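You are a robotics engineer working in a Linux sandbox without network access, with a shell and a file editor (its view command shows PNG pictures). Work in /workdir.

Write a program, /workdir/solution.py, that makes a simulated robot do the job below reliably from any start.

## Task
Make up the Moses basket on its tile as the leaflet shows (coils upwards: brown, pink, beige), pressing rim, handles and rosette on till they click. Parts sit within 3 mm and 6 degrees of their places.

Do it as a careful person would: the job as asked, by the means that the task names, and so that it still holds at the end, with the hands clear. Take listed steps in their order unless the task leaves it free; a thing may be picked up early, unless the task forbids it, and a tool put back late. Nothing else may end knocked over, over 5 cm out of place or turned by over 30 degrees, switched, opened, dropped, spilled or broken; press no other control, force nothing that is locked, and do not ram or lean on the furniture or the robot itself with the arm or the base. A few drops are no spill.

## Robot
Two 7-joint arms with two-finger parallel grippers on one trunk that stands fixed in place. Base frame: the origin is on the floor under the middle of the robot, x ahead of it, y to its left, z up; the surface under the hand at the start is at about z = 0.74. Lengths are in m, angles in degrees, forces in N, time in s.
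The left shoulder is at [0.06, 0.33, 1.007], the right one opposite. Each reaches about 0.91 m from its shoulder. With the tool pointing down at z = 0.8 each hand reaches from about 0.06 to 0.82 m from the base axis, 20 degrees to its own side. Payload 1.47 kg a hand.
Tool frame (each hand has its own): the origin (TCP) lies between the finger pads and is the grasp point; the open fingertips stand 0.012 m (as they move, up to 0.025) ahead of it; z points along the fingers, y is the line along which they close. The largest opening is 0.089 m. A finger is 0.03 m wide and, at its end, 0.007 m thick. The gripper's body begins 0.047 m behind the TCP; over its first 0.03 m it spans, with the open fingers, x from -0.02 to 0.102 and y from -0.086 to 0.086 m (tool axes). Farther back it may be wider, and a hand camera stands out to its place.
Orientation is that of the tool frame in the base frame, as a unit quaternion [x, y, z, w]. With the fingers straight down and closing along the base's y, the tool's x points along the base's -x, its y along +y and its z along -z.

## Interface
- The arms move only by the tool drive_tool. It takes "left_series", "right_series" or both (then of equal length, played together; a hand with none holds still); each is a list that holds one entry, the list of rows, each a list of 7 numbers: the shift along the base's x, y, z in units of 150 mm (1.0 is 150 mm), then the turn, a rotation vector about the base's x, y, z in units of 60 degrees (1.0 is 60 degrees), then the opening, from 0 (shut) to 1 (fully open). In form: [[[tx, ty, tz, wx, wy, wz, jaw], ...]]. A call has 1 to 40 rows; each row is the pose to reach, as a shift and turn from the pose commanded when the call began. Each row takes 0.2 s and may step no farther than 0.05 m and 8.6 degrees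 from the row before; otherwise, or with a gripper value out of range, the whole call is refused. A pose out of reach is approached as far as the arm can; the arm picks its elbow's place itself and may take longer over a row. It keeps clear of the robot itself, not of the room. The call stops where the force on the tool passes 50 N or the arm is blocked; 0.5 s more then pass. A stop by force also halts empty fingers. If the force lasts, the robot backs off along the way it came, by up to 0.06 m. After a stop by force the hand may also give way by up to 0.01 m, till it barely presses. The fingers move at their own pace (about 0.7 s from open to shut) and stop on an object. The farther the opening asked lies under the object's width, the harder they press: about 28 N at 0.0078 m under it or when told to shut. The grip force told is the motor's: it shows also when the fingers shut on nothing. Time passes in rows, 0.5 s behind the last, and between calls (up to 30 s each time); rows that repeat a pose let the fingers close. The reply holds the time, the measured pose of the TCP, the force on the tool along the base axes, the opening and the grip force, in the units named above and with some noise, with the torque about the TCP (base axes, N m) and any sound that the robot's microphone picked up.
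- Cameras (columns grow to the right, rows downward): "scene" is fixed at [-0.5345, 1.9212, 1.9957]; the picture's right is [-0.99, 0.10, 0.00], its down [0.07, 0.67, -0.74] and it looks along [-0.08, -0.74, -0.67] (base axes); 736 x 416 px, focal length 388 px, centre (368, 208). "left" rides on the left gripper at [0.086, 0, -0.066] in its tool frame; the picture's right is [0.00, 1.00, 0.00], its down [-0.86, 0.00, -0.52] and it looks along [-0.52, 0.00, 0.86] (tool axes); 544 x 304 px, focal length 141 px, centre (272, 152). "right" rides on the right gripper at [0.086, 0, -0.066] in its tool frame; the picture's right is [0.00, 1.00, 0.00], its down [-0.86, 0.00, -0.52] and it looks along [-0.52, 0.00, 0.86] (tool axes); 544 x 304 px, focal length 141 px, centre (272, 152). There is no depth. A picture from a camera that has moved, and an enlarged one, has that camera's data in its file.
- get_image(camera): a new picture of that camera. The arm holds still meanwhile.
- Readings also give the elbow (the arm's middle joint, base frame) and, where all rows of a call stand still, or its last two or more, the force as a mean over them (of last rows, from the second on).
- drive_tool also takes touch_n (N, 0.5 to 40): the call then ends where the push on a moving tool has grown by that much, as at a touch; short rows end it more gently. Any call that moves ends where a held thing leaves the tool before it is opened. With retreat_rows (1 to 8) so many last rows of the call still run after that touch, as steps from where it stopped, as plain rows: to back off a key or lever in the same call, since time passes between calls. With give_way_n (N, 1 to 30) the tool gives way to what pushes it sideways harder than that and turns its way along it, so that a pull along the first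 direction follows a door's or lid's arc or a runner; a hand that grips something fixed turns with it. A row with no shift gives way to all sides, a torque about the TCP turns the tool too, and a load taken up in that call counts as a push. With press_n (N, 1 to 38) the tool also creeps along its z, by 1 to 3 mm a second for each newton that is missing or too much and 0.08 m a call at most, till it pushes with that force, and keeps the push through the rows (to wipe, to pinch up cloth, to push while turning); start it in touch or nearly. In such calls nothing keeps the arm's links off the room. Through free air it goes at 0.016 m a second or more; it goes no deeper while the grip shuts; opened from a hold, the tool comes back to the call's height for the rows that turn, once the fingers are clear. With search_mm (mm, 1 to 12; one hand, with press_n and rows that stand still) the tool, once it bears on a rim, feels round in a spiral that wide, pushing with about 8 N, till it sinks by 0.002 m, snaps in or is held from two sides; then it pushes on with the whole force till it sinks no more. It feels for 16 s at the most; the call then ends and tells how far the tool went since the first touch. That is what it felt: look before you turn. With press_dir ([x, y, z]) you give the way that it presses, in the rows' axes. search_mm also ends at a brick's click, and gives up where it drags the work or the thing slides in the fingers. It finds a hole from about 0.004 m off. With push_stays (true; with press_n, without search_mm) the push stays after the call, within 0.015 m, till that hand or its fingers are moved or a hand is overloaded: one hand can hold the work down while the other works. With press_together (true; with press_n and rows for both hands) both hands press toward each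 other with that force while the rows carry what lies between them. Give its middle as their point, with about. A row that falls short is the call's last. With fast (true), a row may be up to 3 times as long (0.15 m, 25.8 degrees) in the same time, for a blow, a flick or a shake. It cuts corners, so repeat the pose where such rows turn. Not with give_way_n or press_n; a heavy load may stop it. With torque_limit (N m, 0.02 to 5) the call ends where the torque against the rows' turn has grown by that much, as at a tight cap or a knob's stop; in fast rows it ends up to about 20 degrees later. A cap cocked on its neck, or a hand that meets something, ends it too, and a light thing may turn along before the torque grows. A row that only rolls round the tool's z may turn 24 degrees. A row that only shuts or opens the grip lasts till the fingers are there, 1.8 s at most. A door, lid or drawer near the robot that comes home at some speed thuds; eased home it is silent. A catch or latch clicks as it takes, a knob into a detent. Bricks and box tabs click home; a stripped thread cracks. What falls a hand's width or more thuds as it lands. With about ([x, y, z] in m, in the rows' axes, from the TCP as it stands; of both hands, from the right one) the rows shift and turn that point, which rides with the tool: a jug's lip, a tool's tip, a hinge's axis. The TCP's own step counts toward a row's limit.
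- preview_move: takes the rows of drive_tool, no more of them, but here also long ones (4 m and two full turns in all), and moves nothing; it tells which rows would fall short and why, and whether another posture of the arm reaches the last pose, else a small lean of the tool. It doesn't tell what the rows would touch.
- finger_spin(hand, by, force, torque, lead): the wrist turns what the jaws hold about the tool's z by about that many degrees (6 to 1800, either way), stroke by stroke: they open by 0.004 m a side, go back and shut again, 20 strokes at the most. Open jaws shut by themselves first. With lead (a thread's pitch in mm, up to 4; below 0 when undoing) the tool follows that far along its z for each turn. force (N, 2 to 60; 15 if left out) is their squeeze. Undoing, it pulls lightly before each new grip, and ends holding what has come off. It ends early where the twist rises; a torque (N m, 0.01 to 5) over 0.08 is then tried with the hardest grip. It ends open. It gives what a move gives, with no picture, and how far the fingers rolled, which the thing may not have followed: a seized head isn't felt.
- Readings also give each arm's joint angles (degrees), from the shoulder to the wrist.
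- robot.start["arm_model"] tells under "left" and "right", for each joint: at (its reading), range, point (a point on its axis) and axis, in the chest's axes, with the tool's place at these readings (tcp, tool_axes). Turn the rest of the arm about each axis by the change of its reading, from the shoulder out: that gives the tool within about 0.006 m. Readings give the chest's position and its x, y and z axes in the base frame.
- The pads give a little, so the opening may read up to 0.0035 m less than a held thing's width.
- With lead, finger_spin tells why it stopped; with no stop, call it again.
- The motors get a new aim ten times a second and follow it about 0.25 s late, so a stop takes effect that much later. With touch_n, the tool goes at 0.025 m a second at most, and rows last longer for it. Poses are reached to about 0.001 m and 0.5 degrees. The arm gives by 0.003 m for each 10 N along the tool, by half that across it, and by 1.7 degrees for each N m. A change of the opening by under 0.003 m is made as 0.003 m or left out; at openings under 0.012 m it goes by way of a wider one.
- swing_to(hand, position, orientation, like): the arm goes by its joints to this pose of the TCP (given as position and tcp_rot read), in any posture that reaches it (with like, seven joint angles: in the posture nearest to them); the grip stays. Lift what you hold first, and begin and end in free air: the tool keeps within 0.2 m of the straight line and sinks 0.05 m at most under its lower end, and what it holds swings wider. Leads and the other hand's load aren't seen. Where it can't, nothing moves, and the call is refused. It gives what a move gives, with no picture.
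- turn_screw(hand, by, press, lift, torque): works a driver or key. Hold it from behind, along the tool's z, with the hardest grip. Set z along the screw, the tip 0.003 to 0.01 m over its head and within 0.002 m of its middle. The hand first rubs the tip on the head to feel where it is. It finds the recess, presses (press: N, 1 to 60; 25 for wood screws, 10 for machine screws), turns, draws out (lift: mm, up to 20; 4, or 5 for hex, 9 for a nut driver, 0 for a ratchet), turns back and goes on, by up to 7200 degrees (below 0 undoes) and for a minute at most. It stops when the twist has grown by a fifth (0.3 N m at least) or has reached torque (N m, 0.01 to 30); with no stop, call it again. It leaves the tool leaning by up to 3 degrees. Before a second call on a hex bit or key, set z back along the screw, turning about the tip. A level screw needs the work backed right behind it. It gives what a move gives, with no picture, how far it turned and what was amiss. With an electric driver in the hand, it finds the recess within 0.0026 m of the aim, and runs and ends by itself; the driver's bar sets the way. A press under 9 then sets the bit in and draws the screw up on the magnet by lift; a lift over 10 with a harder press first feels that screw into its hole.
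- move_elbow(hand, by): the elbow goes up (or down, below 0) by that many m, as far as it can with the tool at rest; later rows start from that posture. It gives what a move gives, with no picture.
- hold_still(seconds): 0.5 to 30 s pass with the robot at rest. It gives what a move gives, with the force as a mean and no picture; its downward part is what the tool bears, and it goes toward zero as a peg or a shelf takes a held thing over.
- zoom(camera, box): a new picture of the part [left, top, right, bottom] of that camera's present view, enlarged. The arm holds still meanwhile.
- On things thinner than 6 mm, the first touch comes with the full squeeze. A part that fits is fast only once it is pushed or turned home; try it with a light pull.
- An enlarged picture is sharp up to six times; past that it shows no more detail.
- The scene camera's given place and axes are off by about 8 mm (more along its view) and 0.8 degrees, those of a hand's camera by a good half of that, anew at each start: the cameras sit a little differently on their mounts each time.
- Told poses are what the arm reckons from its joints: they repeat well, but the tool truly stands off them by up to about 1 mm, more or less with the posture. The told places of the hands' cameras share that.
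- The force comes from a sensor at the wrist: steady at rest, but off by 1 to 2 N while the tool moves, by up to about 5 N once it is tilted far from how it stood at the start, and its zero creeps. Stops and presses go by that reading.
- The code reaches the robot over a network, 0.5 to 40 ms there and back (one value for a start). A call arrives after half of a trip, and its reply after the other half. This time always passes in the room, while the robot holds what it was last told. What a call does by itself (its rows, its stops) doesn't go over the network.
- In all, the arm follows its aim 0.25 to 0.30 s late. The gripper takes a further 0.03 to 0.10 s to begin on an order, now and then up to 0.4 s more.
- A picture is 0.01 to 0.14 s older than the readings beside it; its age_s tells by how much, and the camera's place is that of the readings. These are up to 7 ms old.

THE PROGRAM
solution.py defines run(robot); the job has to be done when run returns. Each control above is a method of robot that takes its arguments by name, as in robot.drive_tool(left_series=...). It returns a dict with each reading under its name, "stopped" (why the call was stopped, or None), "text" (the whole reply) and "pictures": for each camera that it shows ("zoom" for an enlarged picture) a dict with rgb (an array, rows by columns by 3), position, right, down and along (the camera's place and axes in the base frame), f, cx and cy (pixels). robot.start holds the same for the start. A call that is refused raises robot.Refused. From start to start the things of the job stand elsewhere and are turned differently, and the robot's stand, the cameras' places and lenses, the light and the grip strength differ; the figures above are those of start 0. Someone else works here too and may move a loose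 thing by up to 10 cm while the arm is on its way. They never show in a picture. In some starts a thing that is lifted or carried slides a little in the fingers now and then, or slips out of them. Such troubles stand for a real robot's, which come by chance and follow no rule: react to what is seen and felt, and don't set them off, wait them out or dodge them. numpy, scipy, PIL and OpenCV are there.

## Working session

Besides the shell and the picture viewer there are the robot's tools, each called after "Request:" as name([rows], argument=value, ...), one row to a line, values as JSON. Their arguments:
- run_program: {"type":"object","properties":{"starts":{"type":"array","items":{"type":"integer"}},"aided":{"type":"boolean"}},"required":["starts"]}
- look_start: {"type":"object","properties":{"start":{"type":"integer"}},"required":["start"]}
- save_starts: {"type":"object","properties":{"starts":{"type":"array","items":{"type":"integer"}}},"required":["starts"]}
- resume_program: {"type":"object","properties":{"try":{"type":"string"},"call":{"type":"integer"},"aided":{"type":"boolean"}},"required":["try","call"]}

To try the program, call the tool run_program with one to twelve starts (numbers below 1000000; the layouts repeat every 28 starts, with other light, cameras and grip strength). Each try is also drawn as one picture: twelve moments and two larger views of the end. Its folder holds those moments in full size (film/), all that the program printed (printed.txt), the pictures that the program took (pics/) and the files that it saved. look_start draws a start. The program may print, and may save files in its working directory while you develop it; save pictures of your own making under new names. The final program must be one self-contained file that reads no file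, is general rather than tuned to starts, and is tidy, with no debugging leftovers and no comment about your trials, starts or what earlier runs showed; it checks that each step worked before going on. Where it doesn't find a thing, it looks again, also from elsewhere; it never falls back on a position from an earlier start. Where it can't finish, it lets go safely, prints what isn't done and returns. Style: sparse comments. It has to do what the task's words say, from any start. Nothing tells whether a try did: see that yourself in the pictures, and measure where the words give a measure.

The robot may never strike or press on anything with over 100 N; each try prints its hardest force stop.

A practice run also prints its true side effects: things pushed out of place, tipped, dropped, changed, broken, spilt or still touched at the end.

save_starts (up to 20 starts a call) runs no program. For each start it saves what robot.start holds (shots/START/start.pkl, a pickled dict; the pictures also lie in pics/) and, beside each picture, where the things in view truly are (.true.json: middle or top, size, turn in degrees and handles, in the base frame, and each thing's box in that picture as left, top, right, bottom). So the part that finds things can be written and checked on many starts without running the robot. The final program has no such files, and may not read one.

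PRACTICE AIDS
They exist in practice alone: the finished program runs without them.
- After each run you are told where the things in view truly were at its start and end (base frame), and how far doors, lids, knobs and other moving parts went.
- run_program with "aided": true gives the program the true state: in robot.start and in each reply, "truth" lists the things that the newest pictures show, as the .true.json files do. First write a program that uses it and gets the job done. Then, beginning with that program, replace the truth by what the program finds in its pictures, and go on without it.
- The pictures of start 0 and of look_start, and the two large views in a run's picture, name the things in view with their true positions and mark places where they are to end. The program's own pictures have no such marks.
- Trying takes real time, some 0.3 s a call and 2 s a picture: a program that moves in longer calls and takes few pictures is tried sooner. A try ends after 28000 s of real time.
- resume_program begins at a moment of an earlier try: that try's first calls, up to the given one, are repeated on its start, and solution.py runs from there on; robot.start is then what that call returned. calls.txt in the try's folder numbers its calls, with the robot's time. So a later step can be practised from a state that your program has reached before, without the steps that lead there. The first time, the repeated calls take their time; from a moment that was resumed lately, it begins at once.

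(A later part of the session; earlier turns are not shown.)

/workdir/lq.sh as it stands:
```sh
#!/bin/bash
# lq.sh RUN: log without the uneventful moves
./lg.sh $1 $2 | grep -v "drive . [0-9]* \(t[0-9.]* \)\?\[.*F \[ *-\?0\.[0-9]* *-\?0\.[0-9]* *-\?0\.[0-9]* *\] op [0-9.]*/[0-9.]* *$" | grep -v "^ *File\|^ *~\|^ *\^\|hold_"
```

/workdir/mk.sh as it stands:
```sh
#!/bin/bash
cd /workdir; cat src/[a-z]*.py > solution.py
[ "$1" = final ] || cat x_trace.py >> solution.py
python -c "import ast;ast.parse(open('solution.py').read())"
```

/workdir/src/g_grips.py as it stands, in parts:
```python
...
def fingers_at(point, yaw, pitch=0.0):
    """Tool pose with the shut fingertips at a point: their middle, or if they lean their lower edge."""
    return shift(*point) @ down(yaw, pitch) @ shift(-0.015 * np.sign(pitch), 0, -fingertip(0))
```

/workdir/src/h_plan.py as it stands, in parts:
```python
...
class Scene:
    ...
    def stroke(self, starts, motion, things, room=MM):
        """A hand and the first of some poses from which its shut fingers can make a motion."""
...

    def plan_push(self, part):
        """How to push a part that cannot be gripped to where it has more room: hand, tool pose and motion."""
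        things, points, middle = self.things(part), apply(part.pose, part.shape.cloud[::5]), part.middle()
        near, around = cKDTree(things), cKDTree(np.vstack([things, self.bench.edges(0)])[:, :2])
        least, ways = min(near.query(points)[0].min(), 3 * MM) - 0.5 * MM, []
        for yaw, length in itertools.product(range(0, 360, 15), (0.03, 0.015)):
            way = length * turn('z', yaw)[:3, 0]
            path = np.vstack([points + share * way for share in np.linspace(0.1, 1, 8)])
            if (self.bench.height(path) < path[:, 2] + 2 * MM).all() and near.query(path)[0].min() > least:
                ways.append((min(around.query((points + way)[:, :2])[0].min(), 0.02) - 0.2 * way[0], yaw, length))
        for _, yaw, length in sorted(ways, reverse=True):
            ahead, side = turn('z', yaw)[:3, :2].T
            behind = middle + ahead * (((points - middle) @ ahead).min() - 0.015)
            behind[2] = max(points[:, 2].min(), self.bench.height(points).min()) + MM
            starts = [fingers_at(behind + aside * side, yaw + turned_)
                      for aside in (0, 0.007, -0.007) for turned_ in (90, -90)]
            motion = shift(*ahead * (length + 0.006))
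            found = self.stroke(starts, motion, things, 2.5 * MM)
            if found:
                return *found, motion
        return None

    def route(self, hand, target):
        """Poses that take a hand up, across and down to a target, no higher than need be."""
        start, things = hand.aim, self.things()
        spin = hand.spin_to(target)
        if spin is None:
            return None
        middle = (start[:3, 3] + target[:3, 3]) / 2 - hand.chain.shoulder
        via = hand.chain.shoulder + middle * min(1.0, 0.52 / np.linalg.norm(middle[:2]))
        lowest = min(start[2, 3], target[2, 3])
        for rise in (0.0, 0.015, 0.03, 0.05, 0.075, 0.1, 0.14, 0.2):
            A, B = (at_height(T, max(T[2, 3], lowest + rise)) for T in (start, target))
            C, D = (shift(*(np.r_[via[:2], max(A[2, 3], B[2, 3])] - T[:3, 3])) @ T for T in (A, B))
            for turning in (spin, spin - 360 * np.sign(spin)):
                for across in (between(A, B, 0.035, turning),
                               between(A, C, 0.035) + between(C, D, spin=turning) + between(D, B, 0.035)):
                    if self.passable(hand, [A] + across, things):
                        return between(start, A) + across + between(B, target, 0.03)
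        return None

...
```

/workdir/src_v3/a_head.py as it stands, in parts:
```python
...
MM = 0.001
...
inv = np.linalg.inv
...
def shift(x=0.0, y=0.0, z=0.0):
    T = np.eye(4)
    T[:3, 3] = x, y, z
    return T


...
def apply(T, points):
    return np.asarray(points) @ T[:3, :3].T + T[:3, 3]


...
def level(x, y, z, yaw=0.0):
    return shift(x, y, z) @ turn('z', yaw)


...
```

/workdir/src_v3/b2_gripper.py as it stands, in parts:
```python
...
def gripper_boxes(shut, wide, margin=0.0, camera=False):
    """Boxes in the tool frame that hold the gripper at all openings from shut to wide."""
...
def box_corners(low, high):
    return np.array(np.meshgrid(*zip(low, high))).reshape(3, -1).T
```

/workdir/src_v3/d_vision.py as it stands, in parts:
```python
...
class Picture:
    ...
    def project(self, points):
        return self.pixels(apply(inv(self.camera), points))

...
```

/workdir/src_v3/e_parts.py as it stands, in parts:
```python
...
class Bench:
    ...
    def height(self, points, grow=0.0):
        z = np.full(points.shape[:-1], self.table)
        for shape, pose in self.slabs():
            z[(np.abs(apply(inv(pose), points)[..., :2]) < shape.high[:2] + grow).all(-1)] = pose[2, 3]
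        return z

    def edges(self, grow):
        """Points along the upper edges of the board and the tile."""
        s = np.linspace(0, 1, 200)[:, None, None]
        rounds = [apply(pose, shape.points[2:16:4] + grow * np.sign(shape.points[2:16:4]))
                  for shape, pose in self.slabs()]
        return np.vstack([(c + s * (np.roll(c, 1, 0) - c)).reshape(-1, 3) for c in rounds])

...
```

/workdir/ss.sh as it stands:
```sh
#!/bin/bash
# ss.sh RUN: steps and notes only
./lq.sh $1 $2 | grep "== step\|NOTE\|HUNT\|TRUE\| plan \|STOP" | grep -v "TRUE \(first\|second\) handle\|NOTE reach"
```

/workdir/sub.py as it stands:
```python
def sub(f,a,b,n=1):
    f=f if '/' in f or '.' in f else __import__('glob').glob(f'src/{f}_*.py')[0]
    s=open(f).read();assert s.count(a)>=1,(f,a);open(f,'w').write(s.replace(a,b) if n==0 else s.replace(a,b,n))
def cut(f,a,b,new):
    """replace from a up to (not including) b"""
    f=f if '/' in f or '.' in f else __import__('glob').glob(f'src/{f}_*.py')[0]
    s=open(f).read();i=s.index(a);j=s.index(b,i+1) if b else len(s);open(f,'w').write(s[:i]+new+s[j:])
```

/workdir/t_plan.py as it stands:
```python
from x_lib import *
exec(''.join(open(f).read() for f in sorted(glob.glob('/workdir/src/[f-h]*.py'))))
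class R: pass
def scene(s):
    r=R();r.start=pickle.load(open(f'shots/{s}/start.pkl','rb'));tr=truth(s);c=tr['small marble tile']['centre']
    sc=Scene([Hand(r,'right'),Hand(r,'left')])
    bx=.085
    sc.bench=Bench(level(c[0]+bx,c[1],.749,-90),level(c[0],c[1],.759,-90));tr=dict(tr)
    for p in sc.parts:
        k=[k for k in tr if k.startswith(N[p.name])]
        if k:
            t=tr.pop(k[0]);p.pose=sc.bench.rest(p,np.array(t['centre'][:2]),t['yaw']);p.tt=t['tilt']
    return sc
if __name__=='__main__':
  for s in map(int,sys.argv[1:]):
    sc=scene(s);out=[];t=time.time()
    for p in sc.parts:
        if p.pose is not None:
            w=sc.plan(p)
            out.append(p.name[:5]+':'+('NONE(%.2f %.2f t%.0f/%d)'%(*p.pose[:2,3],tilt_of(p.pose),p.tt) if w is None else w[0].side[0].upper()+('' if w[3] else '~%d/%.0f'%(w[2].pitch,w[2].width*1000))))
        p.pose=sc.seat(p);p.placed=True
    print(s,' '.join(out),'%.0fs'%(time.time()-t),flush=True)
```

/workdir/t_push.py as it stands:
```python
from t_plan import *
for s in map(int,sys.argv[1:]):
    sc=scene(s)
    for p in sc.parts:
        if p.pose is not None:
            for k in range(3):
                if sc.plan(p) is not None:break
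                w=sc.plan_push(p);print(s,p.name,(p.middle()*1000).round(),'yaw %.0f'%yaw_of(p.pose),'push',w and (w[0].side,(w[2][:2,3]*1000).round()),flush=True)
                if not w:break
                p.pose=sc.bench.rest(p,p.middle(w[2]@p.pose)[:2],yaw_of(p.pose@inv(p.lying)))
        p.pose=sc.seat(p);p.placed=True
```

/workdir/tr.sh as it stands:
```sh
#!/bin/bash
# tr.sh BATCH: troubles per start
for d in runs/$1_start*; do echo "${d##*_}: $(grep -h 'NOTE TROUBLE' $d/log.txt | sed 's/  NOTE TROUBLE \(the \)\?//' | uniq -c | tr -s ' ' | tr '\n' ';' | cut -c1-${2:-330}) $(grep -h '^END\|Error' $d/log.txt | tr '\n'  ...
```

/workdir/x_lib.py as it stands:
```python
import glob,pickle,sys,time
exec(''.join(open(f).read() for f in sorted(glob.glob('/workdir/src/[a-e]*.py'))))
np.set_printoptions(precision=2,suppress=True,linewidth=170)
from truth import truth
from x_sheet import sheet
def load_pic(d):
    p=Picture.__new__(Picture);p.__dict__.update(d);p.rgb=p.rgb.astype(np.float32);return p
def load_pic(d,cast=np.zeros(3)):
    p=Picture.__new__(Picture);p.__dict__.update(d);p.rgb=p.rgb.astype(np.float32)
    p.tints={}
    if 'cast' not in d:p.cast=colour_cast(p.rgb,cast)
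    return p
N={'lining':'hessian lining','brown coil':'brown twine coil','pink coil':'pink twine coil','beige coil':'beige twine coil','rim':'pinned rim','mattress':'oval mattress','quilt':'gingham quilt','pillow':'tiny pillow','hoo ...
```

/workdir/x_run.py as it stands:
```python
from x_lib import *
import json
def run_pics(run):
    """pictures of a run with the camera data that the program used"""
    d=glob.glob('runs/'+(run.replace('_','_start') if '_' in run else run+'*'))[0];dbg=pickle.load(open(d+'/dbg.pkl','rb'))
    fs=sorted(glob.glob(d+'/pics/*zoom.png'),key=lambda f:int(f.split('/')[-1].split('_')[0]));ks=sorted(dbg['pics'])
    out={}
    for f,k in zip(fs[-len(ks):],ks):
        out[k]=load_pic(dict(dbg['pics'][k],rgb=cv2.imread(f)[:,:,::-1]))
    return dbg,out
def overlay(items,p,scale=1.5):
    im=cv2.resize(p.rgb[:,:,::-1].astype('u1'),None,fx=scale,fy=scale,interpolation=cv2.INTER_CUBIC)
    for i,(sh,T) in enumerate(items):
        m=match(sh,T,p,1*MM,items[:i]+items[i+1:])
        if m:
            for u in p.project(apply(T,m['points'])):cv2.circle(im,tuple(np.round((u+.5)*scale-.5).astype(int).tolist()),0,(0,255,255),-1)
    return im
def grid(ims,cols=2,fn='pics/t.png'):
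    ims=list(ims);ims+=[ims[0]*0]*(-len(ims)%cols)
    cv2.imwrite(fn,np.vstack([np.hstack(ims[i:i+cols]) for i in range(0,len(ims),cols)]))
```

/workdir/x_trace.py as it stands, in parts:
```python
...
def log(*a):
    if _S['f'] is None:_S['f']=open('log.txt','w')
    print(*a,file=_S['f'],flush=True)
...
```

```bash
cd /workdir && grep -n "hand_over" runs/026_start5/log.txt | head -3; python - <<'EOF'
from x_run import *
import re
d,P=run_pics('026_5')
n=[int(re.search(r'#(\d+)',l).group(1)) for l in open('runs/026_start5/log.txt') if 'hand_over' in l][0]
ks=[k for k in P if n<k<n+25][:4];print(ks)
grid([P[k].rgb[:,:,::-1].astype('u1') for k in ks],2)
EOF
ls pics | head -80 | tr '\n' ' '
```

```text
753:  hand_over left #536
765:   fit233 hand_over (400.2 -19.7 789.9 y179.8 t53.8) d [-0.46 -0.42  0.45] [ 0.03 -0.02 -0.06] q 0.94
852:  hand_over left #596
a0.png a1.png a2.png a3.png a4.png all.png b0.png d_beige.png d_brown.png d_h1.png d_hood.png d_lining.png d_matt.png d_pillow.png d_pink.png d_quilt.png d_rim.png d_ros.png leaf0.png leaf1.png leaf2.png s.png s22.png s6.png t.png t1.png Traceback (most recent call last):
  File "<stdin>", line 4, in <module>
AttributeError: 'NoneType' object has no attribute 'group'
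```

View /workdir/pics/t.png

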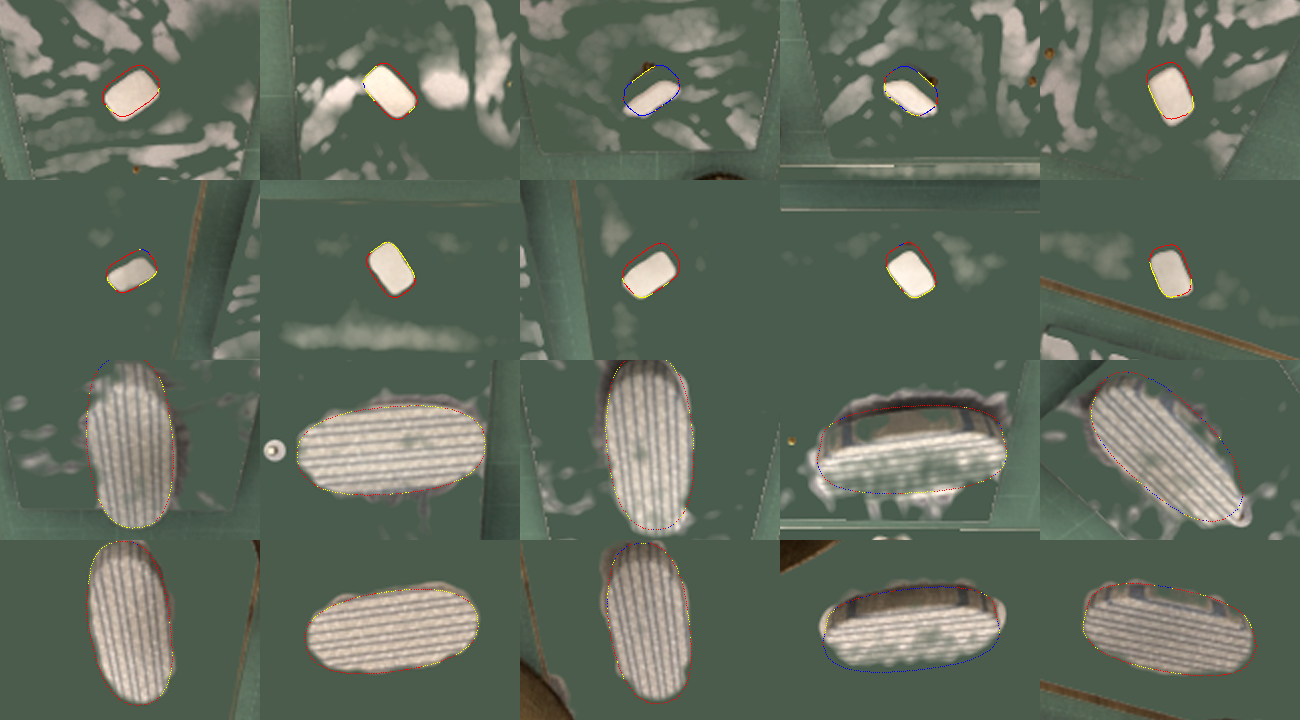

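```bash
cd /workdir && python - <<'EOF'
from x_run import *
d,P=run_pics('026_5')
ks=[k for k in P if 536<k<560][:2]+[k for k in P if 500<k<536][-4:-2];print(ks)
ims=[]
for k in ks:
    p=P[k];im=p.rgb[:,:,::-1].astype('u1').copy();im=(255*(im/255.)**.6).astype('u1')
    for lo,hi in gripper_boxes(p.opening,p.opening)[:4]:
        uv=p.project(apply(p.tool,box_corners(lo,hi)));cv2.polylines(im,[cv2.convexHull(uv.round().astype('i4'))],True,(0,255,255),1)
    ims.append(im)
grid(ims,2)
EOF
```

```text
[542, 543, 516, 526]
```

View /workdir/pics/t.png

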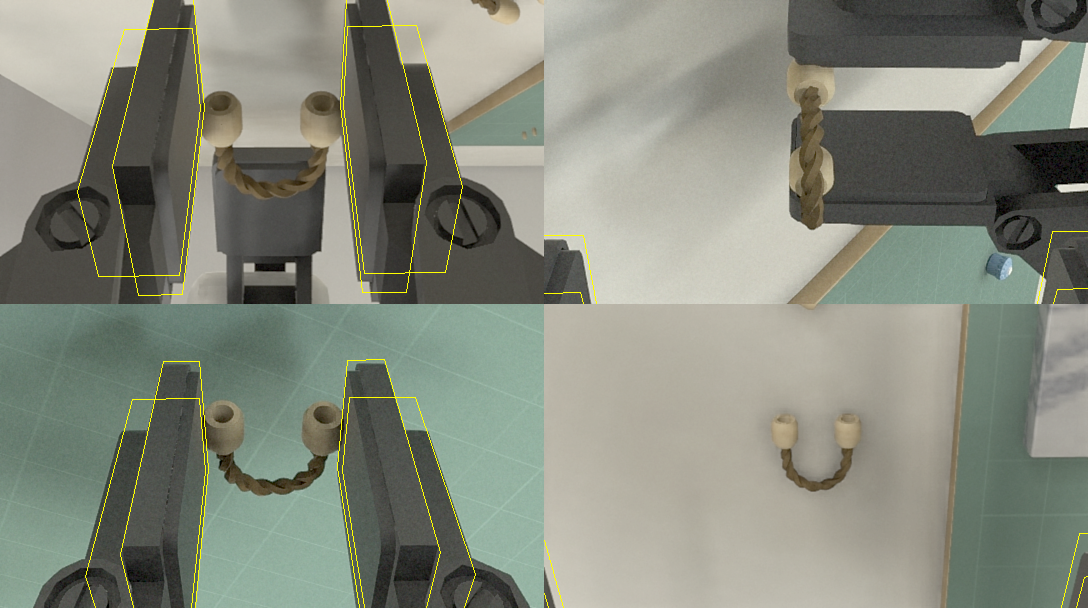

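```bash
cd /workdir && cat > x_ed.py <<'EOF'
from sub import *
cut('h',"    def plan_push(","    def route(",'''    def plan_push(self, part):
        """How to push a part that cannot be gripped to where it has more room: hand, tool pose and motion."""
        things, points, middle = self.things(part), apply(part.pose, part.shape.cloud[::5]), part.middle()
        near, around = cKDTree(things), cKDTree(np.vstack([things, self.bench.edges(0)])[:, :2])
        least, ways = min(near.query(points)[0].min(), 3 * MM) - 0.5 * MM, []
        for yaw, length in itertools.product(range(0, 360, 15), (0.03, 0.015)):
            frame = level(*middle[:2], 0, yaw)
            way, local = length * frame[:3, 0], apply(inv(frame), points)
            path = np.vstack([points + share * way for share in np.linspace(0.1, 1, 8)])
            if (self.bench.height(path) < path[:, 2] + 2 * MM).all() and near.query(path)[0].min() > least:
                gain = min(around.query((points + way)[:, :2])[0].min(), 0.02) - 0.1 * way[0]
                for aside in np.arange(-0.02, 0.021, 0.004):
                    met = local[np.abs(local[:, 1] - aside) < 0.016]
                    if (np.abs(local[:, 1] - aside) < 0.009).any():
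                        behind = apply(frame, (met[:, 0].min() - 0.012, aside, 0))
                        behind[2] = max(met[:, 2].min(), self.bench.height(behind[None])[0]) + MM
                        ways.append((gain - 0.4 * abs(aside), behind, yaw, shift(*way * (1 + 0.005 / length))))
        for _, behind, yaw, motion in sorted(ways, key=lambda way: -way[0]):
            found = self.stroke([fingers_at(behind, yaw + turned_) for turned_ in (90, -90)], motion, things, 2 * MM)
            if found and behind[2] < points[:, 2].max() - 4 * MM:
                return *found, motion
        return None

''')
EOF
python x_ed.py; sed -i "s/(w\[2\]\[:2,3\]\*1000).round()))/(w[2][:2,3]*1000).round(),(w[1][:3,3]*1000).round()))/" t_push.py; time timeout 500 python t_push.py 25; ./mk.sh; python lint.py | grep -v "^unused"
```

```text
25 second handle [ 455. -163.  743.] yaw -42 push ('right', array([-18., -30.]))
undefined RESUME in _resume
undefined experiment in _resume
never used __getattr__
real	0m5.301s
user	0m5.004s
sys	0m0.158s
```

Request:
run_program(starts=[0,1,2,3,4,8,9,12,13,25,6,10], aided=true)

```text
start 0: the program ran to its end; ended at 2481 s after 1364 calls; force stops 0; side effects: none; picture: runs/029_start0/film.png
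truly, at the start (base frame, m): hessian lining middle [0.446, 0.109, 0.765], turned -47.0 degrees; brown twine coil middle [0.484, -0.508, 0.75], turned 140.0 degrees; pink twine coil middle [0.614, 0.074, 0.753], turned 75.0 degrees; beige twine coil middle [0.62, -0.305, 0.753], turned -90.0 degrees; oval mattress middle [0.73, 0.018, 0.758], turned 96.0 degrees; tiny pillow middle [0.63, 0.17, 0.754], turned -70.0 degrees; gingham quilt middle [0.715, -0.332, 0.753], turned 136.0 degrees; gingham hood middle [0.633, -0.507, 0.765], turned 90.0 degrees; pinned rim middle [0.689, -0.08, 0.756], turned -179.0 degrees; twine handle middle [0.404, -0.081, 0.743], turned -174.0 degrees; twine handle middle [0.533, -0.283, 0.752], turned 96.0 degrees; small marble tile middle [0.55, -0.13, 0.756], turned -90.0 degrees; green project board middle [0.635, -0.13, 0.747], turned -90.0 degrees
truly, at the end (base frame, m): hessian lining middle [0.55, -0.13, 0.778], turned -89.0 degrees; brown twine coil middle [0.55, -0.131, 0.768], turned 91.0 degrees; pink twine coil middle [0.55, -0.13, 0.777], turned -89.0 degrees; beige twine coil middle [0.55, -0.131, 0.786], turned 91.0 degrees; oval mattress middle [0.55, -0.13, 0.773], turned -89.0 degrees; tiny pillow middle [0.551, -0.104, 0.788], turned 89.0 degrees; gingham quilt middle [0.55, -0.139, 0.787], turned -89.0 degrees; gingham hood middle [0.663, -0.103, 0.76], turned 89.0 degrees; pinned rim middle [0.55, -0.13, 0.798], turned -89.0 degrees; twine handle middle [0.404, -0.081, 0.743], turned -174.0 degrees; twine handle middle [0.533, -0.283, 0.752], turned 96.0 degrees
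Not done: hood, first handle, second handle, rosette - the hood was not found

start 1: the program ran to its end; ended at 1065 s after 665 calls; force stops 0; side effects: none; picture: runs/029_start1/film.png
truly, at the start (base frame, m): hessian lining middle [0.574, 0.068, 0.768], turned 14.0 degrees; brown twine coil middle [0.42, -0.262, 0.744], turned 97.0 degrees; pink twine coil middle [0.675, 0.045, 0.753], turned -90.0 degrees; beige twine coil middle [0.67, -0.305, 0.753], turned -90.0 degrees; oval mattress middle [0.794, 0.093, 0.758], turned 127.0 degrees; tiny pillow middle [0.63, 0.159, 0.754], turned 149.0 degrees; gingham quilt middle [0.8, -0.159, 0.753], turned 61.0 degrees; gingham hood middle [0.731, -0.374, 0.765], turned -15.0 degrees; pinned rim middle [0.739, -0.077, 0.756], turned -164.0 degrees; twine handle middle [0.596, 0.013, 0.752], turned -173.0 degrees; twine handle middle [0.56, -0.385, 0.752], turned -147.0 degrees; small marble tile middle [0.6, -0.13, 0.756], turned -90.0 degrees; green project board middle [0.685, -0.13, 0.747], turned -90.0 degrees
truly, at the end (base frame, m): hessian lining middle [0.6, -0.13, 0.778], turned -89.0 degrees; brown twine coil middle [0.6, -0.131, 0.768], turned -90.0 degrees; pink twine coil middle [0.6, -0.131, 0.777], turned 91.0 degrees; beige twine coil middle [0.6, -0.131, 0.786], turned 90.0 degrees; oval mattress middle [0.6, -0.131, 0.773], turned -89.0 degrees; tiny pillow middle [0.599, -0.105, 0.788], turned -89.0 degrees; gingham quilt middle [0.6, -0.141, 0.787], turned -90.0 degrees; gingham hood middle [0.6, -0.092, 0.815], turned -90.0 degrees; pinned rim middle [0.6, -0.13, 0.798], turned -89.0 degrees; twine handle middle [0.626, -0.13, 0.813], turned 91.0 degrees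; twine handle middle [0.574, -0.131, 0.813], turned 91.0 degrees; ribbon rosette middle [0.601, -0.179, 0.805], turned -27.0 degrees

start 2: the program ran to its end; ended at 537 s after 297 calls; force stops 0; side effects: none; picture: runs/029_start2/film.png
truly, at the start (base frame, m): hessian lining middle [0.468, 0.182, 0.767], turned 83.0 degrees; brown twine coil middle [0.347, -0.369, 0.744], turned 64.0 degrees; pink twine coil middle [0.625, -0.005, 0.753], turned -90.0 degrees; beige twine coil middle [0.577, -0.404, 0.753], turned 140.0 degrees; oval mattress middle [0.746, -0.217, 0.758], turned 79.0 degrees; tiny pillow middle [0.7, 0.125, 0.754], turned -124.0 degrees; gingham quilt middle [0.738, -0.118, 0.753], turned 102.0 degrees; gingham hood middle [0.751, -0.427, 0.765], turned -52.0 degrees; pinned rim middle [0.67, -0.18, 0.756], turned -90.0 degrees; twine handle middle [0.543, -0.007, 0.752], turned 72.0 degrees; twine handle middle [0.43, -0.16, 0.743], turned 114.0 degrees; small marble tile middle [0.55, -0.18, 0.756], turned -90.0 degrees; green project board middle [0.635, -0.18, 0.747], turned -90.0 degrees
truly, at the end (base frame, m): hessian lining middle [0.55, -0.179, 0.778], turned -89.0 degrees; brown twine coil middle [0.55, -0.179, 0.768], turned -89.0 degrees; pink twine coil middle [0.55, -0.178, 0.777], turned 90.0 degrees; beige twine coil middle [0.55, -0.179, 0.786], turned -88.0 degrees; oval mattress middle [0.549, -0.178, 0.773], turned -89.0 degrees; gingham quilt middle [0.669, -0.062, 0.753], turned 104.0 degrees; gingham hood middle [0.751, -0.427, 0.765], turned -52.0 degrees; pinned rim middle [0.55, -0.179, 0.798], turned -89.0 degrees; twine handle middle [0.43, -0.16, 0.743], turned 114.0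 degrees
Not done: quilt, pillow, hood, first handle, second handle, rosette - the right arm did not get where it should

start 3: the program ran to its end; ended at 932 s after 578 calls; force stops 0; side effects: none; picture: runs/029_start3/film.png
truly, at the start (base frame, m): hessian lining middle [0.45, 0.221, 0.765], turned -114.0 degrees; brown twine coil middle [0.495, -0.238, 0.753], turned 19.0 degrees; pink twine coil middle [0.671, 0.073, 0.753], turned 2.0 degrees; beige twine coil middle [0.62, -0.205, 0.753], turned -90.0 degrees; oval mattress middle [0.755, -0.049, 0.758], turned -88.0 degrees; tiny pillow middle [0.604, 0.224, 0.754], turned -135.0 degrees; gingham quilt middle [0.721, -0.139, 0.753], turned -175.0 degrees; gingham hood middle [0.675, -0.328, 0.765], turned -116.0 degrees; pinned rim middle [0.67, -0.03, 0.756], turned -90.0 degrees; twine handle middle [0.415, -0.007, 0.743], turned 108.0 degrees; twine handle middle [0.556, -0.328, 0.752], turned 100.0 degrees; small marble tile middle [0.55, -0.03, 0.756], turned -90.0 degrees
truly, at the end (base frame, m): hessian lining middle [0.55, -0.029, 0.778], turned 92.0 degrees; brown twine coil middle [0.55, -0.029, 0.768], turned -88.0 degrees; pink twine coil middle [0.55, -0.029, 0.777], turned -88.0 degrees; beige twine coil middle [0.551, -0.029, 0.786], turned 92.0 degrees; oval mattress middle [0.549, -0.029, 0.773], turned 92.0 degrees; tiny pillow middle [0.55, -0.003, 0.788], turned 93.0 degrees; gingham quilt middle [0.55, -0.038, 0.787], turned 91.0 degrees; gingham hood middle [0.549, 0.009, 0.815], turned -89.0 degrees; pinned rim middle [0.55, -0.029, 0.798], turned -89.0 degrees; twine handle middle [0.524, -0.03, 0.813], turned 91.0 degrees; twine handle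 middle [0.576, -0.029, 0.813], turned 92.0 degrees; ribbon rosette middle [0.551, -0.078, 0.805], turned -162.0 degrees

start 4: the program ran to its end; ended at 895 s after 484 calls; force stops 0; side effects: none; picture: runs/029_start4/film.png
truly, at the start (base frame, m): hessian lining middle [0.506, 0.196, 0.766], turned 34.0 degrees; brown twine coil middle [0.542, -0.211, 0.753], turned -15.0 degrees; pink twine coil middle [0.664, 0.115, 0.753], turned 151.0 degrees; beige twine coil middle [0.658, -0.183, 0.753], turned 76.0 degrees; oval mattress middle [0.793, 0.158, 0.758], turned 75.0 degrees; tiny pillow middle [0.711, 0.298, 0.754], turned -6.0 degrees; gingham quilt middle [0.76, -0.195, 0.753], turned -90.0 degrees; gingham hood middle [0.651, -0.397, 0.765], turned 85.0 degrees; pinned rim middle [0.777, -0.092, 0.756], turned -113.0 degrees; twine handle middle [0.619, 0.359, 0.752], turned -149.0 degrees; twine handle middle [0.567, -0.146, 0.752], turned 25.0 degrees; small marble tile middle [0.6, -0.03, 0.756], turned -90.0 degrees; green project board middle [0.685, -0.03, 0.747], turned -90.0 degrees
truly, at the end (base frame, m): hessian lining middle [0.605, -0.033, 0.783], turned -90.0 degrees; brown twine coil middle [0.603, -0.033, 0.773], turned 91.0 degrees; pink twine coil middle [0.607, -0.034, 0.794], turned 89.0 degrees; beige twine coil middle [0.658, -0.183, 0.753], turned 76.0 degrees; oval mattress middle [0.793, 0.158, 0.758], turned 75.0 degrees; gingham quilt middle [0.76, -0.195, 0.753], turned -90.0 degrees; gingham hood middle [0.651, -0.397, 0.765], turned 85.0 degrees; pinned rim middle [0.777, -0.092, 0.756], turned -113.0 degrees; twine handle middle [0.567, -0.146, 0.752], turned 25.0 degrees
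Not done: pink coil, beige coil, rim, mattress, quilt, pillow, hood, first handle, second handle, rosette - the pink coil is not on its seat

start 8: the program ran to its end; ended at 1134 s after 687 calls; force stops 0; side effects: none; picture: runs/029_start8/film.png
truly, at the start (base frame, m): hessian lining middle [0.593, 0.168, 0.768], turned -7.0 degrees; brown twine coil middle [0.496, -0.392, 0.75], turned 134.0 degrees; pink twine coil middle [0.675, -0.005, 0.753], turned -90.0 degrees; beige twine coil middle [0.67, -0.355, 0.753], turned -90.0 degrees; oval mattress middle [0.81, -0.016, 0.758], turned -84.0 degrees; tiny pillow middle [0.691, 0.068, 0.754], turned 105.0 degrees; gingham quilt middle [0.743, -0.129, 0.753], turned 103.0 degrees; gingham hood middle [0.798, -0.412, 0.765], turned -85.0 degrees; pinned rim middle [0.779, -0.252, 0.756], turned -138.0 degrees; twine handle middle [0.395, 0.005, 0.743], turned 132.0 degrees; twine handle middle [0.454, -0.125, 0.743], turned 7.0 degrees; small marble tile middle [0.6, -0.18, 0.756], turned -90.0 degrees; green project board middle [0.685, -0.18, 0.747], turned -90.0 degrees
truly, at the end (base frame, m): hessian lining middle [0.6, -0.181, 0.778], turned -90.0 degrees; brown twine coil middle [0.6, -0.181, 0.768], turned -90.0 degrees; pink twine coil middle [0.6, -0.181, 0.777], turned 90.0 degrees; beige twine coil middle [0.6, -0.181, 0.786], turned 89.0 degrees; oval mattress middle [0.6, -0.182, 0.773], turned 89.0 degrees; tiny pillow middle [0.601, -0.155, 0.788], turned -91.0 degrees; gingham quilt middle [0.6, -0.192, 0.787], turned -91.0 degrees; gingham hood middle [0.601, -0.143, 0.815], turned -91.0 degrees; pinned rim middle [0.6, -0.181, 0.798], turned -90.0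 degrees; twine handle middle [0.574, -0.18, 0.813], turned 89.0 degrees; twine handle middle [0.626, -0.181, 0.813], turned 90.0 degrees; ribbon rosette middle [0.6, -0.23, 0.805], turned 70.0 degrees

start 9: the program ran to its end; ended at 1662 s after 990 calls; force stops 0; side effects: none; picture: runs/029_start9/film.png
truly, at the start (base frame, m): hessian lining middle [0.485, 0.045, 0.768], turned -13.0 degrees; brown twine coil middle [0.313, -0.252, 0.744], turned -59.0 degrees; pink twine coil middle [0.682, 0.089, 0.753], turned 14.0 degrees; beige twine coil middle [0.63, -0.286, 0.753], turned 99.0 degrees; oval mattress middle [0.736, -0.018, 0.758], turned -149.0 degrees; tiny pillow middle [0.638, 0.176, 0.754], turned -55.0 degrees; gingham quilt middle [0.74, -0.174, 0.753], turned 140.0 degrees; gingham hood middle [0.626, -0.47, 0.765], turned 145.0 degrees; pinned rim middle [0.67, -0.13, 0.756], turned -90.0 degrees; twine handle middle [0.457, -0.054, 0.743], turned 146.0 degrees; twine handle middle [0.526, -0.264, 0.752], turned 41.0 degrees; ribbon rosette middle [0.627, 0.217, 0.755], turned 21.0 degrees; small marble tile middle [0.55, -0.13, 0.756], turned -90.0 degrees; green project board middle [0.635, -0.13, 0.747], turned -90.0 degrees
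truly, at the end (base frame, m): hessian lining middle [0.551, -0.13, 0.778], turned 90.0 degrees; brown twine coil middle [0.551, -0.13, 0.768], turned 90.0 degrees; pink twine coil middle [0.551, -0.13, 0.777], turned -90.0 degrees; beige twine coil middle [0.551, -0.13, 0.786], turned -91.0 degrees; oval mattress middle [0.551, -0.13, 0.773], turned 89.0 degrees; tiny pillow middle [0.551, -0.104, 0.788], turned 90.0 degrees; gingham quilt middle [0.551, -0.139, 0.787], turned -92.0 degrees; gingham hood middle [0.551, -0.092, 0.815], turned -90.0 degrees; pinned rim middle [0.551, -0.13, 0.798], turned -90.0 degrees; twine handle middle [0.457, -0.054, 0.743], turned 146.0 degrees; twine handle middle [0.526, -0.264, 0.752], turned 41.0 degrees
Not done: hood, first handle, second handle, rosette - the hood was not found

start 12: the program ran to its end; ended at 2814 s after 1444 calls; force stops 0; side effects: none; picture: runs/029_start12/film.png
truly, at the start (base frame, m): hessian lining middle [0.546, 0.224, 0.768], turned -152.0 degrees; brown twine coil middle [0.501, -0.138, 0.75], turned 117.0 degrees; pink twine coil middle [0.675, 0.195, 0.753], turned -90.0 degrees; beige twine coil middle [0.727, -0.059, 0.753], turned -180.0 degrees; oval mattress middle [0.781, 0.202, 0.758], turned 99.0 degrees; tiny pillow middle [0.716, 0.285, 0.754], turned 151.0 degrees; gingham quilt middle [0.64, -0.184, 0.753], turned -117.0 degrees; gingham hood middle [0.762, -0.287, 0.765], turned -122.0 degrees; pinned rim middle [0.757, 0.068, 0.756], turned 158.0 degrees; twine handle middle [0.525, 0.019, 0.751], turned 89.0 degrees; twine handle middle [0.539, -0.337, 0.752], turned -178.0 degrees; small marble tile middle [0.6, 0.02, 0.756], turned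 -90.0 degrees; green project board middle [0.685, 0.02, 0.747], turned -90.0 degrees
truly, at the end (base frame, m): hessian lining middle [0.6, 0.021, 0.778], turned 92.0 degrees; brown twine coil middle [0.6, 0.02, 0.768], turned -88.0 degrees; pink twine coil middle [0.6, 0.021, 0.777], turned 93.0 degrees; beige twine coil middle [0.6, 0.02, 0.786], turned 91.0 degrees; oval mattress middle [0.6, 0.019, 0.773], turned -89.0 degrees; tiny pillow middle [0.599, 0.046, 0.788], turned -88.0 degrees; gingham quilt middle [0.601, 0.011, 0.787], turned -89.0 degrees; gingham hood middle [0.598, 0.059, 0.815], turned -88.0 degrees; pinned rim middle [0.6, 0.021, 0.798], turned -88.0 degrees; twine handle middle [0.626, 0.022, 0.813], turned 91.0 degrees; twine handle middle [0.574, 0.02, 0.813], turned 92.0 degrees; ribbon rosette middle [0.612, -0.033, 0.765], turned 130.0 degrees
Not done: rosette - the rosette lay where it could not be gripped

start 13: the program ran to its end; ended at 1205 s after 748 calls; force stops 0; side effects: none; picture: runs/029_start13/film.png
truly, at the start (base frame, m): hessian lining middle [0.599, 0.284, 0.768], turned -177.0 degrees; brown twine coil middle [0.552, -0.222, 0.753], turned 42.0 degrees; pink twine coil middle [0.675, 0.095, 0.753], turned -90.0 degrees; beige twine coil middle [0.67, -0.255, 0.753], turned -90.0 degrees; oval mattress middle [0.758, 0.027, 0.758], turned -138.0 degrees; gingham quilt middle [0.709, -0.143, 0.753], turned -28.0 degrees; gingham hood middle [0.629, -0.355, 0.765], turned -104.0 degrees; pinned rim middle [0.797, -0.147, 0.756], turned -82.0 degrees; twine handle middle [0.41, -0.079, 0.743], turned -142.0 degrees; twine handle middle [0.526, -0.327, 0.75], turned -6.0 degrees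; small marble tile middle [0.6, -0.08, 0.756], turned -90.0 degrees
truly, at the end (base frame, m): hessian lining middle [0.6, -0.08, 0.778], turned 89.0 degrees; brown twine coil middle [0.6, -0.08, 0.768], turned -91.0 degrees; pink twine coil middle [0.6, -0.08, 0.777], turned 89.0 degrees; beige twine coil middle [0.6, -0.079, 0.786], turned -91.0 degrees; oval mattress middle [0.6, -0.08, 0.773], turned 89.0 degrees; tiny pillow middle [0.599, -0.053, 0.788], turned -90.0 degrees; gingham quilt middle [0.599, -0.089, 0.787], turned 89.0 degrees; gingham hood middle [0.6, -0.042, 0.815], turned -90.0 degrees; pinned rim middle [0.6, -0.08, 0.798], turned -90.0 degrees; twine handle middle [0.626, -0.08, 0.813], turned 90.0 degrees; twine handle middle [0.574, -0.08, 0.813], turned 90.0 degrees; ribbon rosette middle [0.6, -0.129, 0.805], turned 168.0 degrees

start 25: the program ran to its end; ended at 1435 s after 796 calls; force stops 0; side effects: none; picture: runs/029_start25/film.png
truly, at the start (base frame, m): hessian lining middle [0.549, 0.241, 0.768], turned -97.0 degrees; brown twine coil middle [0.48, -0.396, 0.753], turned 78.0 degrees; pink twine coil middle [0.581, 0.079, 0.753], turned -80.0 degrees; beige twine coil middle [0.721, -0.259, 0.753], turned -11.0 degrees; oval mattress middle [0.742, -0.001, 0.758], turned 167.0 degrees; tiny pillow middle [0.676, 0.205, 0.754], turned -159.0 degrees; gingham quilt middle [0.748, -0.127, 0.753], turned 124.0 degrees; gingham hood middle [0.709, -0.374, 0.765], turned 20.0 degrees; pinned rim middle [0.67, -0.13, 0.756], turned -90.0 degrees; twine handle middle [0.476, 0.106, 0.75], turned -4.0 degrees; twine handle middle [0.455, -0.163, 0.743], turned -42.0 degrees; small marble tile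 middle [0.55, -0.13, 0.756], turned -90.0 degrees; green project board middle [0.635, -0.13, 0.747], turned -90.0 degrees
truly, at the end (base frame, m): hessian lining middle [0.55, -0.13, 0.778], turned 89.0 degrees; brown twine coil middle [0.549, -0.13, 0.768], turned -90.0 degrees; pink twine coil middle [0.55, -0.131, 0.777], turned 89.0 degrees; beige twine coil middle [0.55, -0.13, 0.786], turned 88.0 degrees; oval mattress middle [0.55, -0.131, 0.773], turned -91.0 degrees; tiny pillow middle [0.55, -0.105, 0.788], turned 90.0 degrees; gingham quilt middle [0.549, -0.141, 0.787], turned -91.0 degrees; gingham hood middle [0.55, -0.092, 0.815], turned -91.0 degrees; pinned rim middle [0.55, -0.13, 0.798], turned -90.0 degrees; twine handle middle [0.576, -0.131, 0.813], turned -90.0 degrees; twine handle middle [0.524, -0.13, 0.813], turned 89.0 degrees; ribbon rosette middle [0.549, -0.179, 0.805], turned 57.0 degrees

start 6: the program ran to its end; ended at 1215 s after 743 calls; force stops 0; side effects: none; picture: runs/029_start6/film.png
truly, at the start (base frame, m): hessian lining middle [0.504, 0.338, 0.766], turned -8.0 degrees; brown twine coil middle [0.496, -0.188, 0.75], turned -162.0 degrees; pink twine coil middle [0.756, 0.243, 0.753], turned -45.0 degrees; beige twine coil middle [0.674, -0.133, 0.753], turned 77.0 degrees; oval mattress middle [0.611, 0.209, 0.758], turned 89.0 degrees; tiny pillow middle [0.663, 0.369, 0.754], turned 160.0 degrees; gingham quilt middle [0.765, -0.179, 0.753], turned 56.0 degrees; gingham hood middle [0.715, -0.349, 0.765], turned 168.0 degrees; pinned rim middle [0.754, 0.031, 0.756], turned -94.0 degrees; twine handle middle [0.605, 0.291, 0.752], turned 104.0 degrees; twine handle middle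 [0.577, -0.182, 0.752], turned 124.0 degrees; small marble tile middle [0.6, 0.02, 0.756], turned -90.0 degrees; green project board middle [0.685, 0.02, 0.747], turned -90.0 degrees
truly, at the end (base frame, m): hessian lining middle [0.6, 0.02, 0.778], turned -89.0 degrees; brown twine coil middle [0.6, 0.02, 0.768], turned 91.0 degrees; pink twine coil middle [0.6, 0.021, 0.777], turned 91.0 degrees; beige twine coil middle [0.599, 0.021, 0.786], turned -89.0 degrees; oval mattress middle [0.6, 0.019, 0.773], turned -88.0 degrees; tiny pillow middle [0.599, 0.046, 0.788], turned -89.0 degrees; gingham quilt middle [0.601, 0.011, 0.787], turned -89.0 degrees; gingham hood middle [0.6, 0.059, 0.815], turned -90.0 degrees; pinned rim middle [0.6, 0.02, 0.798], turned -90.0 degrees; twine handle middle [0.626, 0.021, 0.813], turned 90.0 degrees; twine handle middle [0.574, 0.02, 0.813], turned 90.0 degrees; ribbon rosette middle [0.6, -0.029, 0.805], turned -157.0 degrees

start 10: the program ran to its end; ended at 1338 s after 779 calls; force stops 0; side effects: none; picture: runs/029_start10/film.png
truly, at the start (base frame, m): hessian lining middle [0.452, 0.178, 0.764], turned 103.0 degrees; brown twine coil middle [0.465, -0.19, 0.752], turned 46.0 degrees; pink twine coil middle [0.603, 0.13, 0.753], turned -146.0 degrees; beige twine coil middle [0.62, -0.205, 0.753], turned -90.0 degrees; oval mattress middle [0.719, 0.13, 0.758], turned 17.0 degrees; tiny pillow middle [0.752, 0.272, 0.754], turned 133.0 degrees; gingham quilt middle [0.751, -0.197, 0.753], turned 8.0 degrees; gingham hood middle [0.707, -0.306, 0.765], turned 63.0 degrees; pinned rim middle [0.704, -0.01, 0.756], turned -36.0 degrees; twine handle middle [0.495, 0.083, 0.752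], turned -178.0 degrees; twine handle middle [0.515, -0.276, 0.752], turned 17.0 degrees; small marble tile middle [0.55, -0.03, 0.756], turned -90.0 degrees; green project board middle [0.635, -0.03, 0.747], turned -90.0 degrees
truly, at the end (base frame, m): hessian lining middle [0.549, -0.029, 0.778], turned -90.0 degrees; brown twine coil middle [0.549, -0.029, 0.768], turned -90.0 degrees; pink twine coil middle [0.549, -0.03, 0.777], turned 91.0 degrees; beige twine coil middle [0.549, -0.029, 0.786], turned 91.0 degrees; oval mattress middle [0.549, -0.029, 0.773], turned -90.0 degrees; tiny pillow middle [0.548, -0.003, 0.788], turned -90.0 degrees; gingham quilt middle [0.549, -0.039, 0.787], turned -90.0 degrees; gingham hood middle [0.548, 0.009, 0.815], turned -89.0 degrees; pinned rim middle [0.549, -0.029, 0.798], turned -89.0 degrees; twine handle middle [0.575, -0.029, 0.813], turned 90.0 degrees; twine handle middle [0.523, -0.03, 0.813], turned 91.0 degrees; ribbon rosette middle [0.549, -0.078, 0.805], turned 17.0 degrees
```

```bash
cd /workdir; ./tr.sh 029 420; grep -h VERDICT runs/029_start{1,3,6,8,10,13,25}/log.txt | cut -d'|' -f2 | sed 's/ t0//g'
```

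```text
start0:  1 lining has moved; 2 brown coil slipped out; 2 hood does not go on; 2 hood slipped out; 9 hood was not found; END cpu 434 clock 2481.0 calls 1364 
start1:  END cpu 76 clock 1065.2 calls 665 
start10:  1 rim is stuck; 1 quilt slipped out; 1 first handle is not on its seat; 1 first handle lay where it could not be gripped; END cpu 133 clock 1338.4 calls 778 
start12:  1 beige coil slipped out; 1 quilt slipped out; 1 first handle is not on its seat; 1 first handle lay where it could not be gripped; 2 second handle lay where it could not be gripped; 1 fingers did not shut on the second handle; 1 rosette is not on its seat; 1 fingers did not shut on the rosette; 1 rosette is not where it was; 6 rosette lay where it could not be gripped; 1 rosette is not where it was; 4 rosette lay w END cpu 438 clock 2814.4 calls 1444 
start13:  1 beige coil has moved; END cpu 107 clock 1204.6 calls 748 
start2:  1 quilt has moved; 13 right arm did not get where it should; END cpu 104 clock 536.5 calls 297 
start25:  1 first handle is not on its seat; 2 second handle lay where it could not be gripped; 1 second handle slipped out; END cpu 158 clock 1434.9 calls 796 
start3:  END cpu 83 clock 932.2 calls 578 
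start4:  5 pink coil is not on its seat; 1 basket has moved; 1 pink coil is not where it was; 1 pink coil is not on its seat; 1 basket has moved; 1 pink coil is not where it was; 1 pink coil is not on its seat; 1 basket has moved; 1 pink coil is not where it was; 1 pink coil is not on its seat; END cpu 103 clock 895.2 calls 484 
start6:  1 rosette is not on its seat; END cpu 89 clock 1215.2 calls 743 
start8:  1 lining has moved; END cpu 95 clock 1134.4 calls 687 
start9:  1 hood is not on its seat; 13 hood was not found; END cpu 238 clock 1662.2 calls 990 
 lining 0,0,-1 y1; brown  1,0,0 y0; pink c 1,0,0 y1; beige  1,0,0 y0; rim 0,0,0 y1; mattre 1,0,-0 y1; quilt 2,0,0 y0; pillow 2,-1,0 y1; hood -1,0,0 y0 t4; first  0,-0,1 y1; second 1,0,1 y1; rosett -0,1,1 y-0
 lining -1,0,-1 y2; brown  -1,0,0 y2; pink c -1,0,0 y2; beige  -1,1,0 y2; rim -1,0,0 y1; mattre -1,-1,-0 y2; quilt -1,0,0 y1; pillow -0,0,0 y3; hood -2,-1,0 y1 t4; first  -1,-0,1 y2; second -0,0,1 y1; rosett -1,1,1 y-0
 lining 0,0,-1 y1; brown  0,0,0 y1; pink c -1,0,0 y1; beige  -1,-1,0 y1; rim 0,0,0 y0; mattre 1,0,-0 y2; quilt -0,1,0 y1; pillow 1,-1,0 y1; hood -2,0,0 y0 t4; first  -1,-0,1 y0; second -0,0,1 y0; rosett -0,0,1 y-0
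 lining 1,0,-1 y0; brown  1,0,0 y0; pink c 1,0,0 y0; beige  1,0,0 y-1; rim 1,0,0 y0; mattre 2,0,-0 y-1; quilt 3,0,0 y-1; pillow 2,1,0 y-1; hood 0,1,0 y-1 t4; first  1,-0,1 y0; second 0,0,1 y-1; rosett 1,0,1 y-0
 lining -1,-1,-1 y0; brown  -1,-1,0 y0; pink c 0,-1,0 y1; beige  -1,-1,0 y1; rim -1,-1,0 y1; mattre -1,-1,-0 y0; quilt -0,-1,0 y0; pillow -0,-2,0 y0; hood -2,-2,0 y1 t4; first  -1,-1,1 y0; second -0,-1,1 y1; rosett -1,-1,1 y-0
 lining 0,0,-1 y-1; brown  0,0,0 y-1; pink c 0,0,0 y-1; beige  -1,0,0 y-1; rim 0,0,0 y0; mattre 0,0,-0 y-1; quilt -0,-1,0 y-1; pillow -0,-1,0 y0; hood -1,0,0 y0 t4; first  0,-0,1 y0; second -0,0,1 y0; rosett -0,0,1 y-0
 lining 0,0,-1 y-1; brown  0,-1,0 y0; pink c 1,0,0 y-1; beige  0,0,0 y-2; rim 0,0,0 y0; mattre 1,0,-0 y-1; quilt 2,-1,0 y-1; pillow 2,0,0 y0; hood -1,0,0 y-1 t4; first  1,-0,1 y0; second 0,0,1 y-1; rosett -0,-1,1 y-0
```

```bash
cd /workdir && ./ss.sh 029_4 200 | tail -60
```

```text
 TRUE hessian lining [621. 120. 799. 1. 0.]
 TRUE brown twine coil [ 621. 120. 789. -178. 0.]
 TRUE hessian lining [601. -31. 806. 91. 8.]
 TRUE brown twine coil [601. -29. 796. -88. 8.]
 TRUE hessian lining [601. -31. 799. 90. 8.]
 TRUE brown twine coil [601. -29. 789. -88. 8.]
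 TRUE hessian lining [601. -31. 797. 90. 8.]
 TRUE brown twine coil [601. -29. 787. -88. 8.]
 TRUE hessian lining [601. -31. 794. 90. 8.]
 TRUE brown twine coil [601. -29. 784. -88. 8.]
 TRUE hessian lining [601. -31. 786. 91. 7.]
 TRUE brown twine coil [602. -29. 776. -88. 7.]
 NOTE short 19.9 of 25.6 off [-0.15 0.28] | true [ 1. -0. 20.1] y-1 t1
 TRUE hessian lining [599. -30. 778. 90. 0.]
 TRUE brown twine coil [599. -30. 768. -89. 0.]
 TRUE pink twine coil [599. -30. 789. -90. 8.]
 NOTE seated pink coil [-2.52 0.61 0. ] [ 0. 0. -3.71] 0.3487179487179487 0.9576923076923077 | true [ 0. 0. 12.1] y0 t8
 NOTE TROUBLE the pink coil is not on its seat
== step pink coil #398
 HUNT pink coil (600.1 -31.5 784.9 y-89.9 t8.9) [600.04 -30.86 788.93] true [599. -30. 789. -90. 8.]
 plan pink coil (600.1 -31.5 784.9 y-89.9 t8.9) ('right', 'pitch', 0.0, 'width 55.4', True)
 TRUE hessian lining [600. -30. 793. 90. 1.]
 TRUE brown twine coil [600. -30. 783. -89. 1.]
 TRUE hessian lining [600. -30. 809. 90. 1.]
 TRUE brown twine coil [600. -30. 798. -89. 1.]
 TRUE hessian lining [601. -31. 806. 91. 8.]
 TRUE brown twine coil [602. -29. 796. -88. 8.]
 TRUE hessian lining [601. -31. 799. 91. 8.]
 TRUE brown twine coil [602. -29. 789. -88. 8.]
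 NOTE TROUBLE the basket has moved
== step pink coil #426
 TRUE hessian lining [ 614. 69. 807. -107. 8.]
 TRUE brown twine coil [613. 68. 797. 74. 8.]
 TRUE hessian lining [620. 122. 768. -29. 0.]
 TRUE brown twine coil [620. 122. 758. 152. 0.]
 plan pink coil (620.0 120.0 749.1 y150.0 t0.0) ('left', 'pitch', 0.0, 'width 55.4', True)
 NOTE TROUBLE the pink coil is not where it was
== step pink coil #449
 HUNT pink coil (620.1 120.6 774.9 y-29.2 t8.1) [620.66 120.32 778.87] true [620. 121. 779. 151. 8.]
 plan pink coil (620.1 120.6 774.9 y-29.2 t8.1) ('left', 'pitch', 0.0, 'width 55.4', True)
 TRUE hessian lining [620. 121. 784. -29. 1.]
 TRUE brown twine coil [620. 120. 774. 152. 1.]
 TRUE hessian lining [620. 121. 799. -29. 1.]
 TRUE brown twine coil [620. 121. 789. 152. 1.]
 TRUE hessian lining [601. -33. 805. -90. 8.]
 TRUE brown twine coil [601. -35. 795. 91. 8.]
 TRUE hessian lining [601. -33. 798. -90. 8.]
 TRUE brown twine coil [601. -35. 788. 91. 8.]
 TRUE hessian lining [601. -33. 796. -90. 8.]
 TRUE brown twine coil [601. -35. 786. 91. 8.]
 TRUE hessian lining [601. -33. 793. -90. 8.]
 TRUE brown twine coil [601. -34. 783. 91. 8.]
 TRUE hessian lining [601. -32. 786. -90. 5.]
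 TRUE brown twine coil [601. -33. 776. 91. 5.]
 NOTE short 21.0 of 25.6 off [-0.15 -0.09] | true [ 0. 0. 20.1] y0 t3
 TRUE hessian lining [605. -33. 783. -90. 11.]
 TRUE brown twine coil [603. -33. 773. 91. 11.]
 TRUE pink twine coil [607. -34. 794. 89. 13.]
 NOTE seated pink coil [0.45 3.49 0. ] [-0. 0. -1.94] 0.21180555555555555 0.45544554455445546 | true [ 1. 2. 17.1] y-1 t13
 NOTE TROUBLE the pink coil is not on its seat
```

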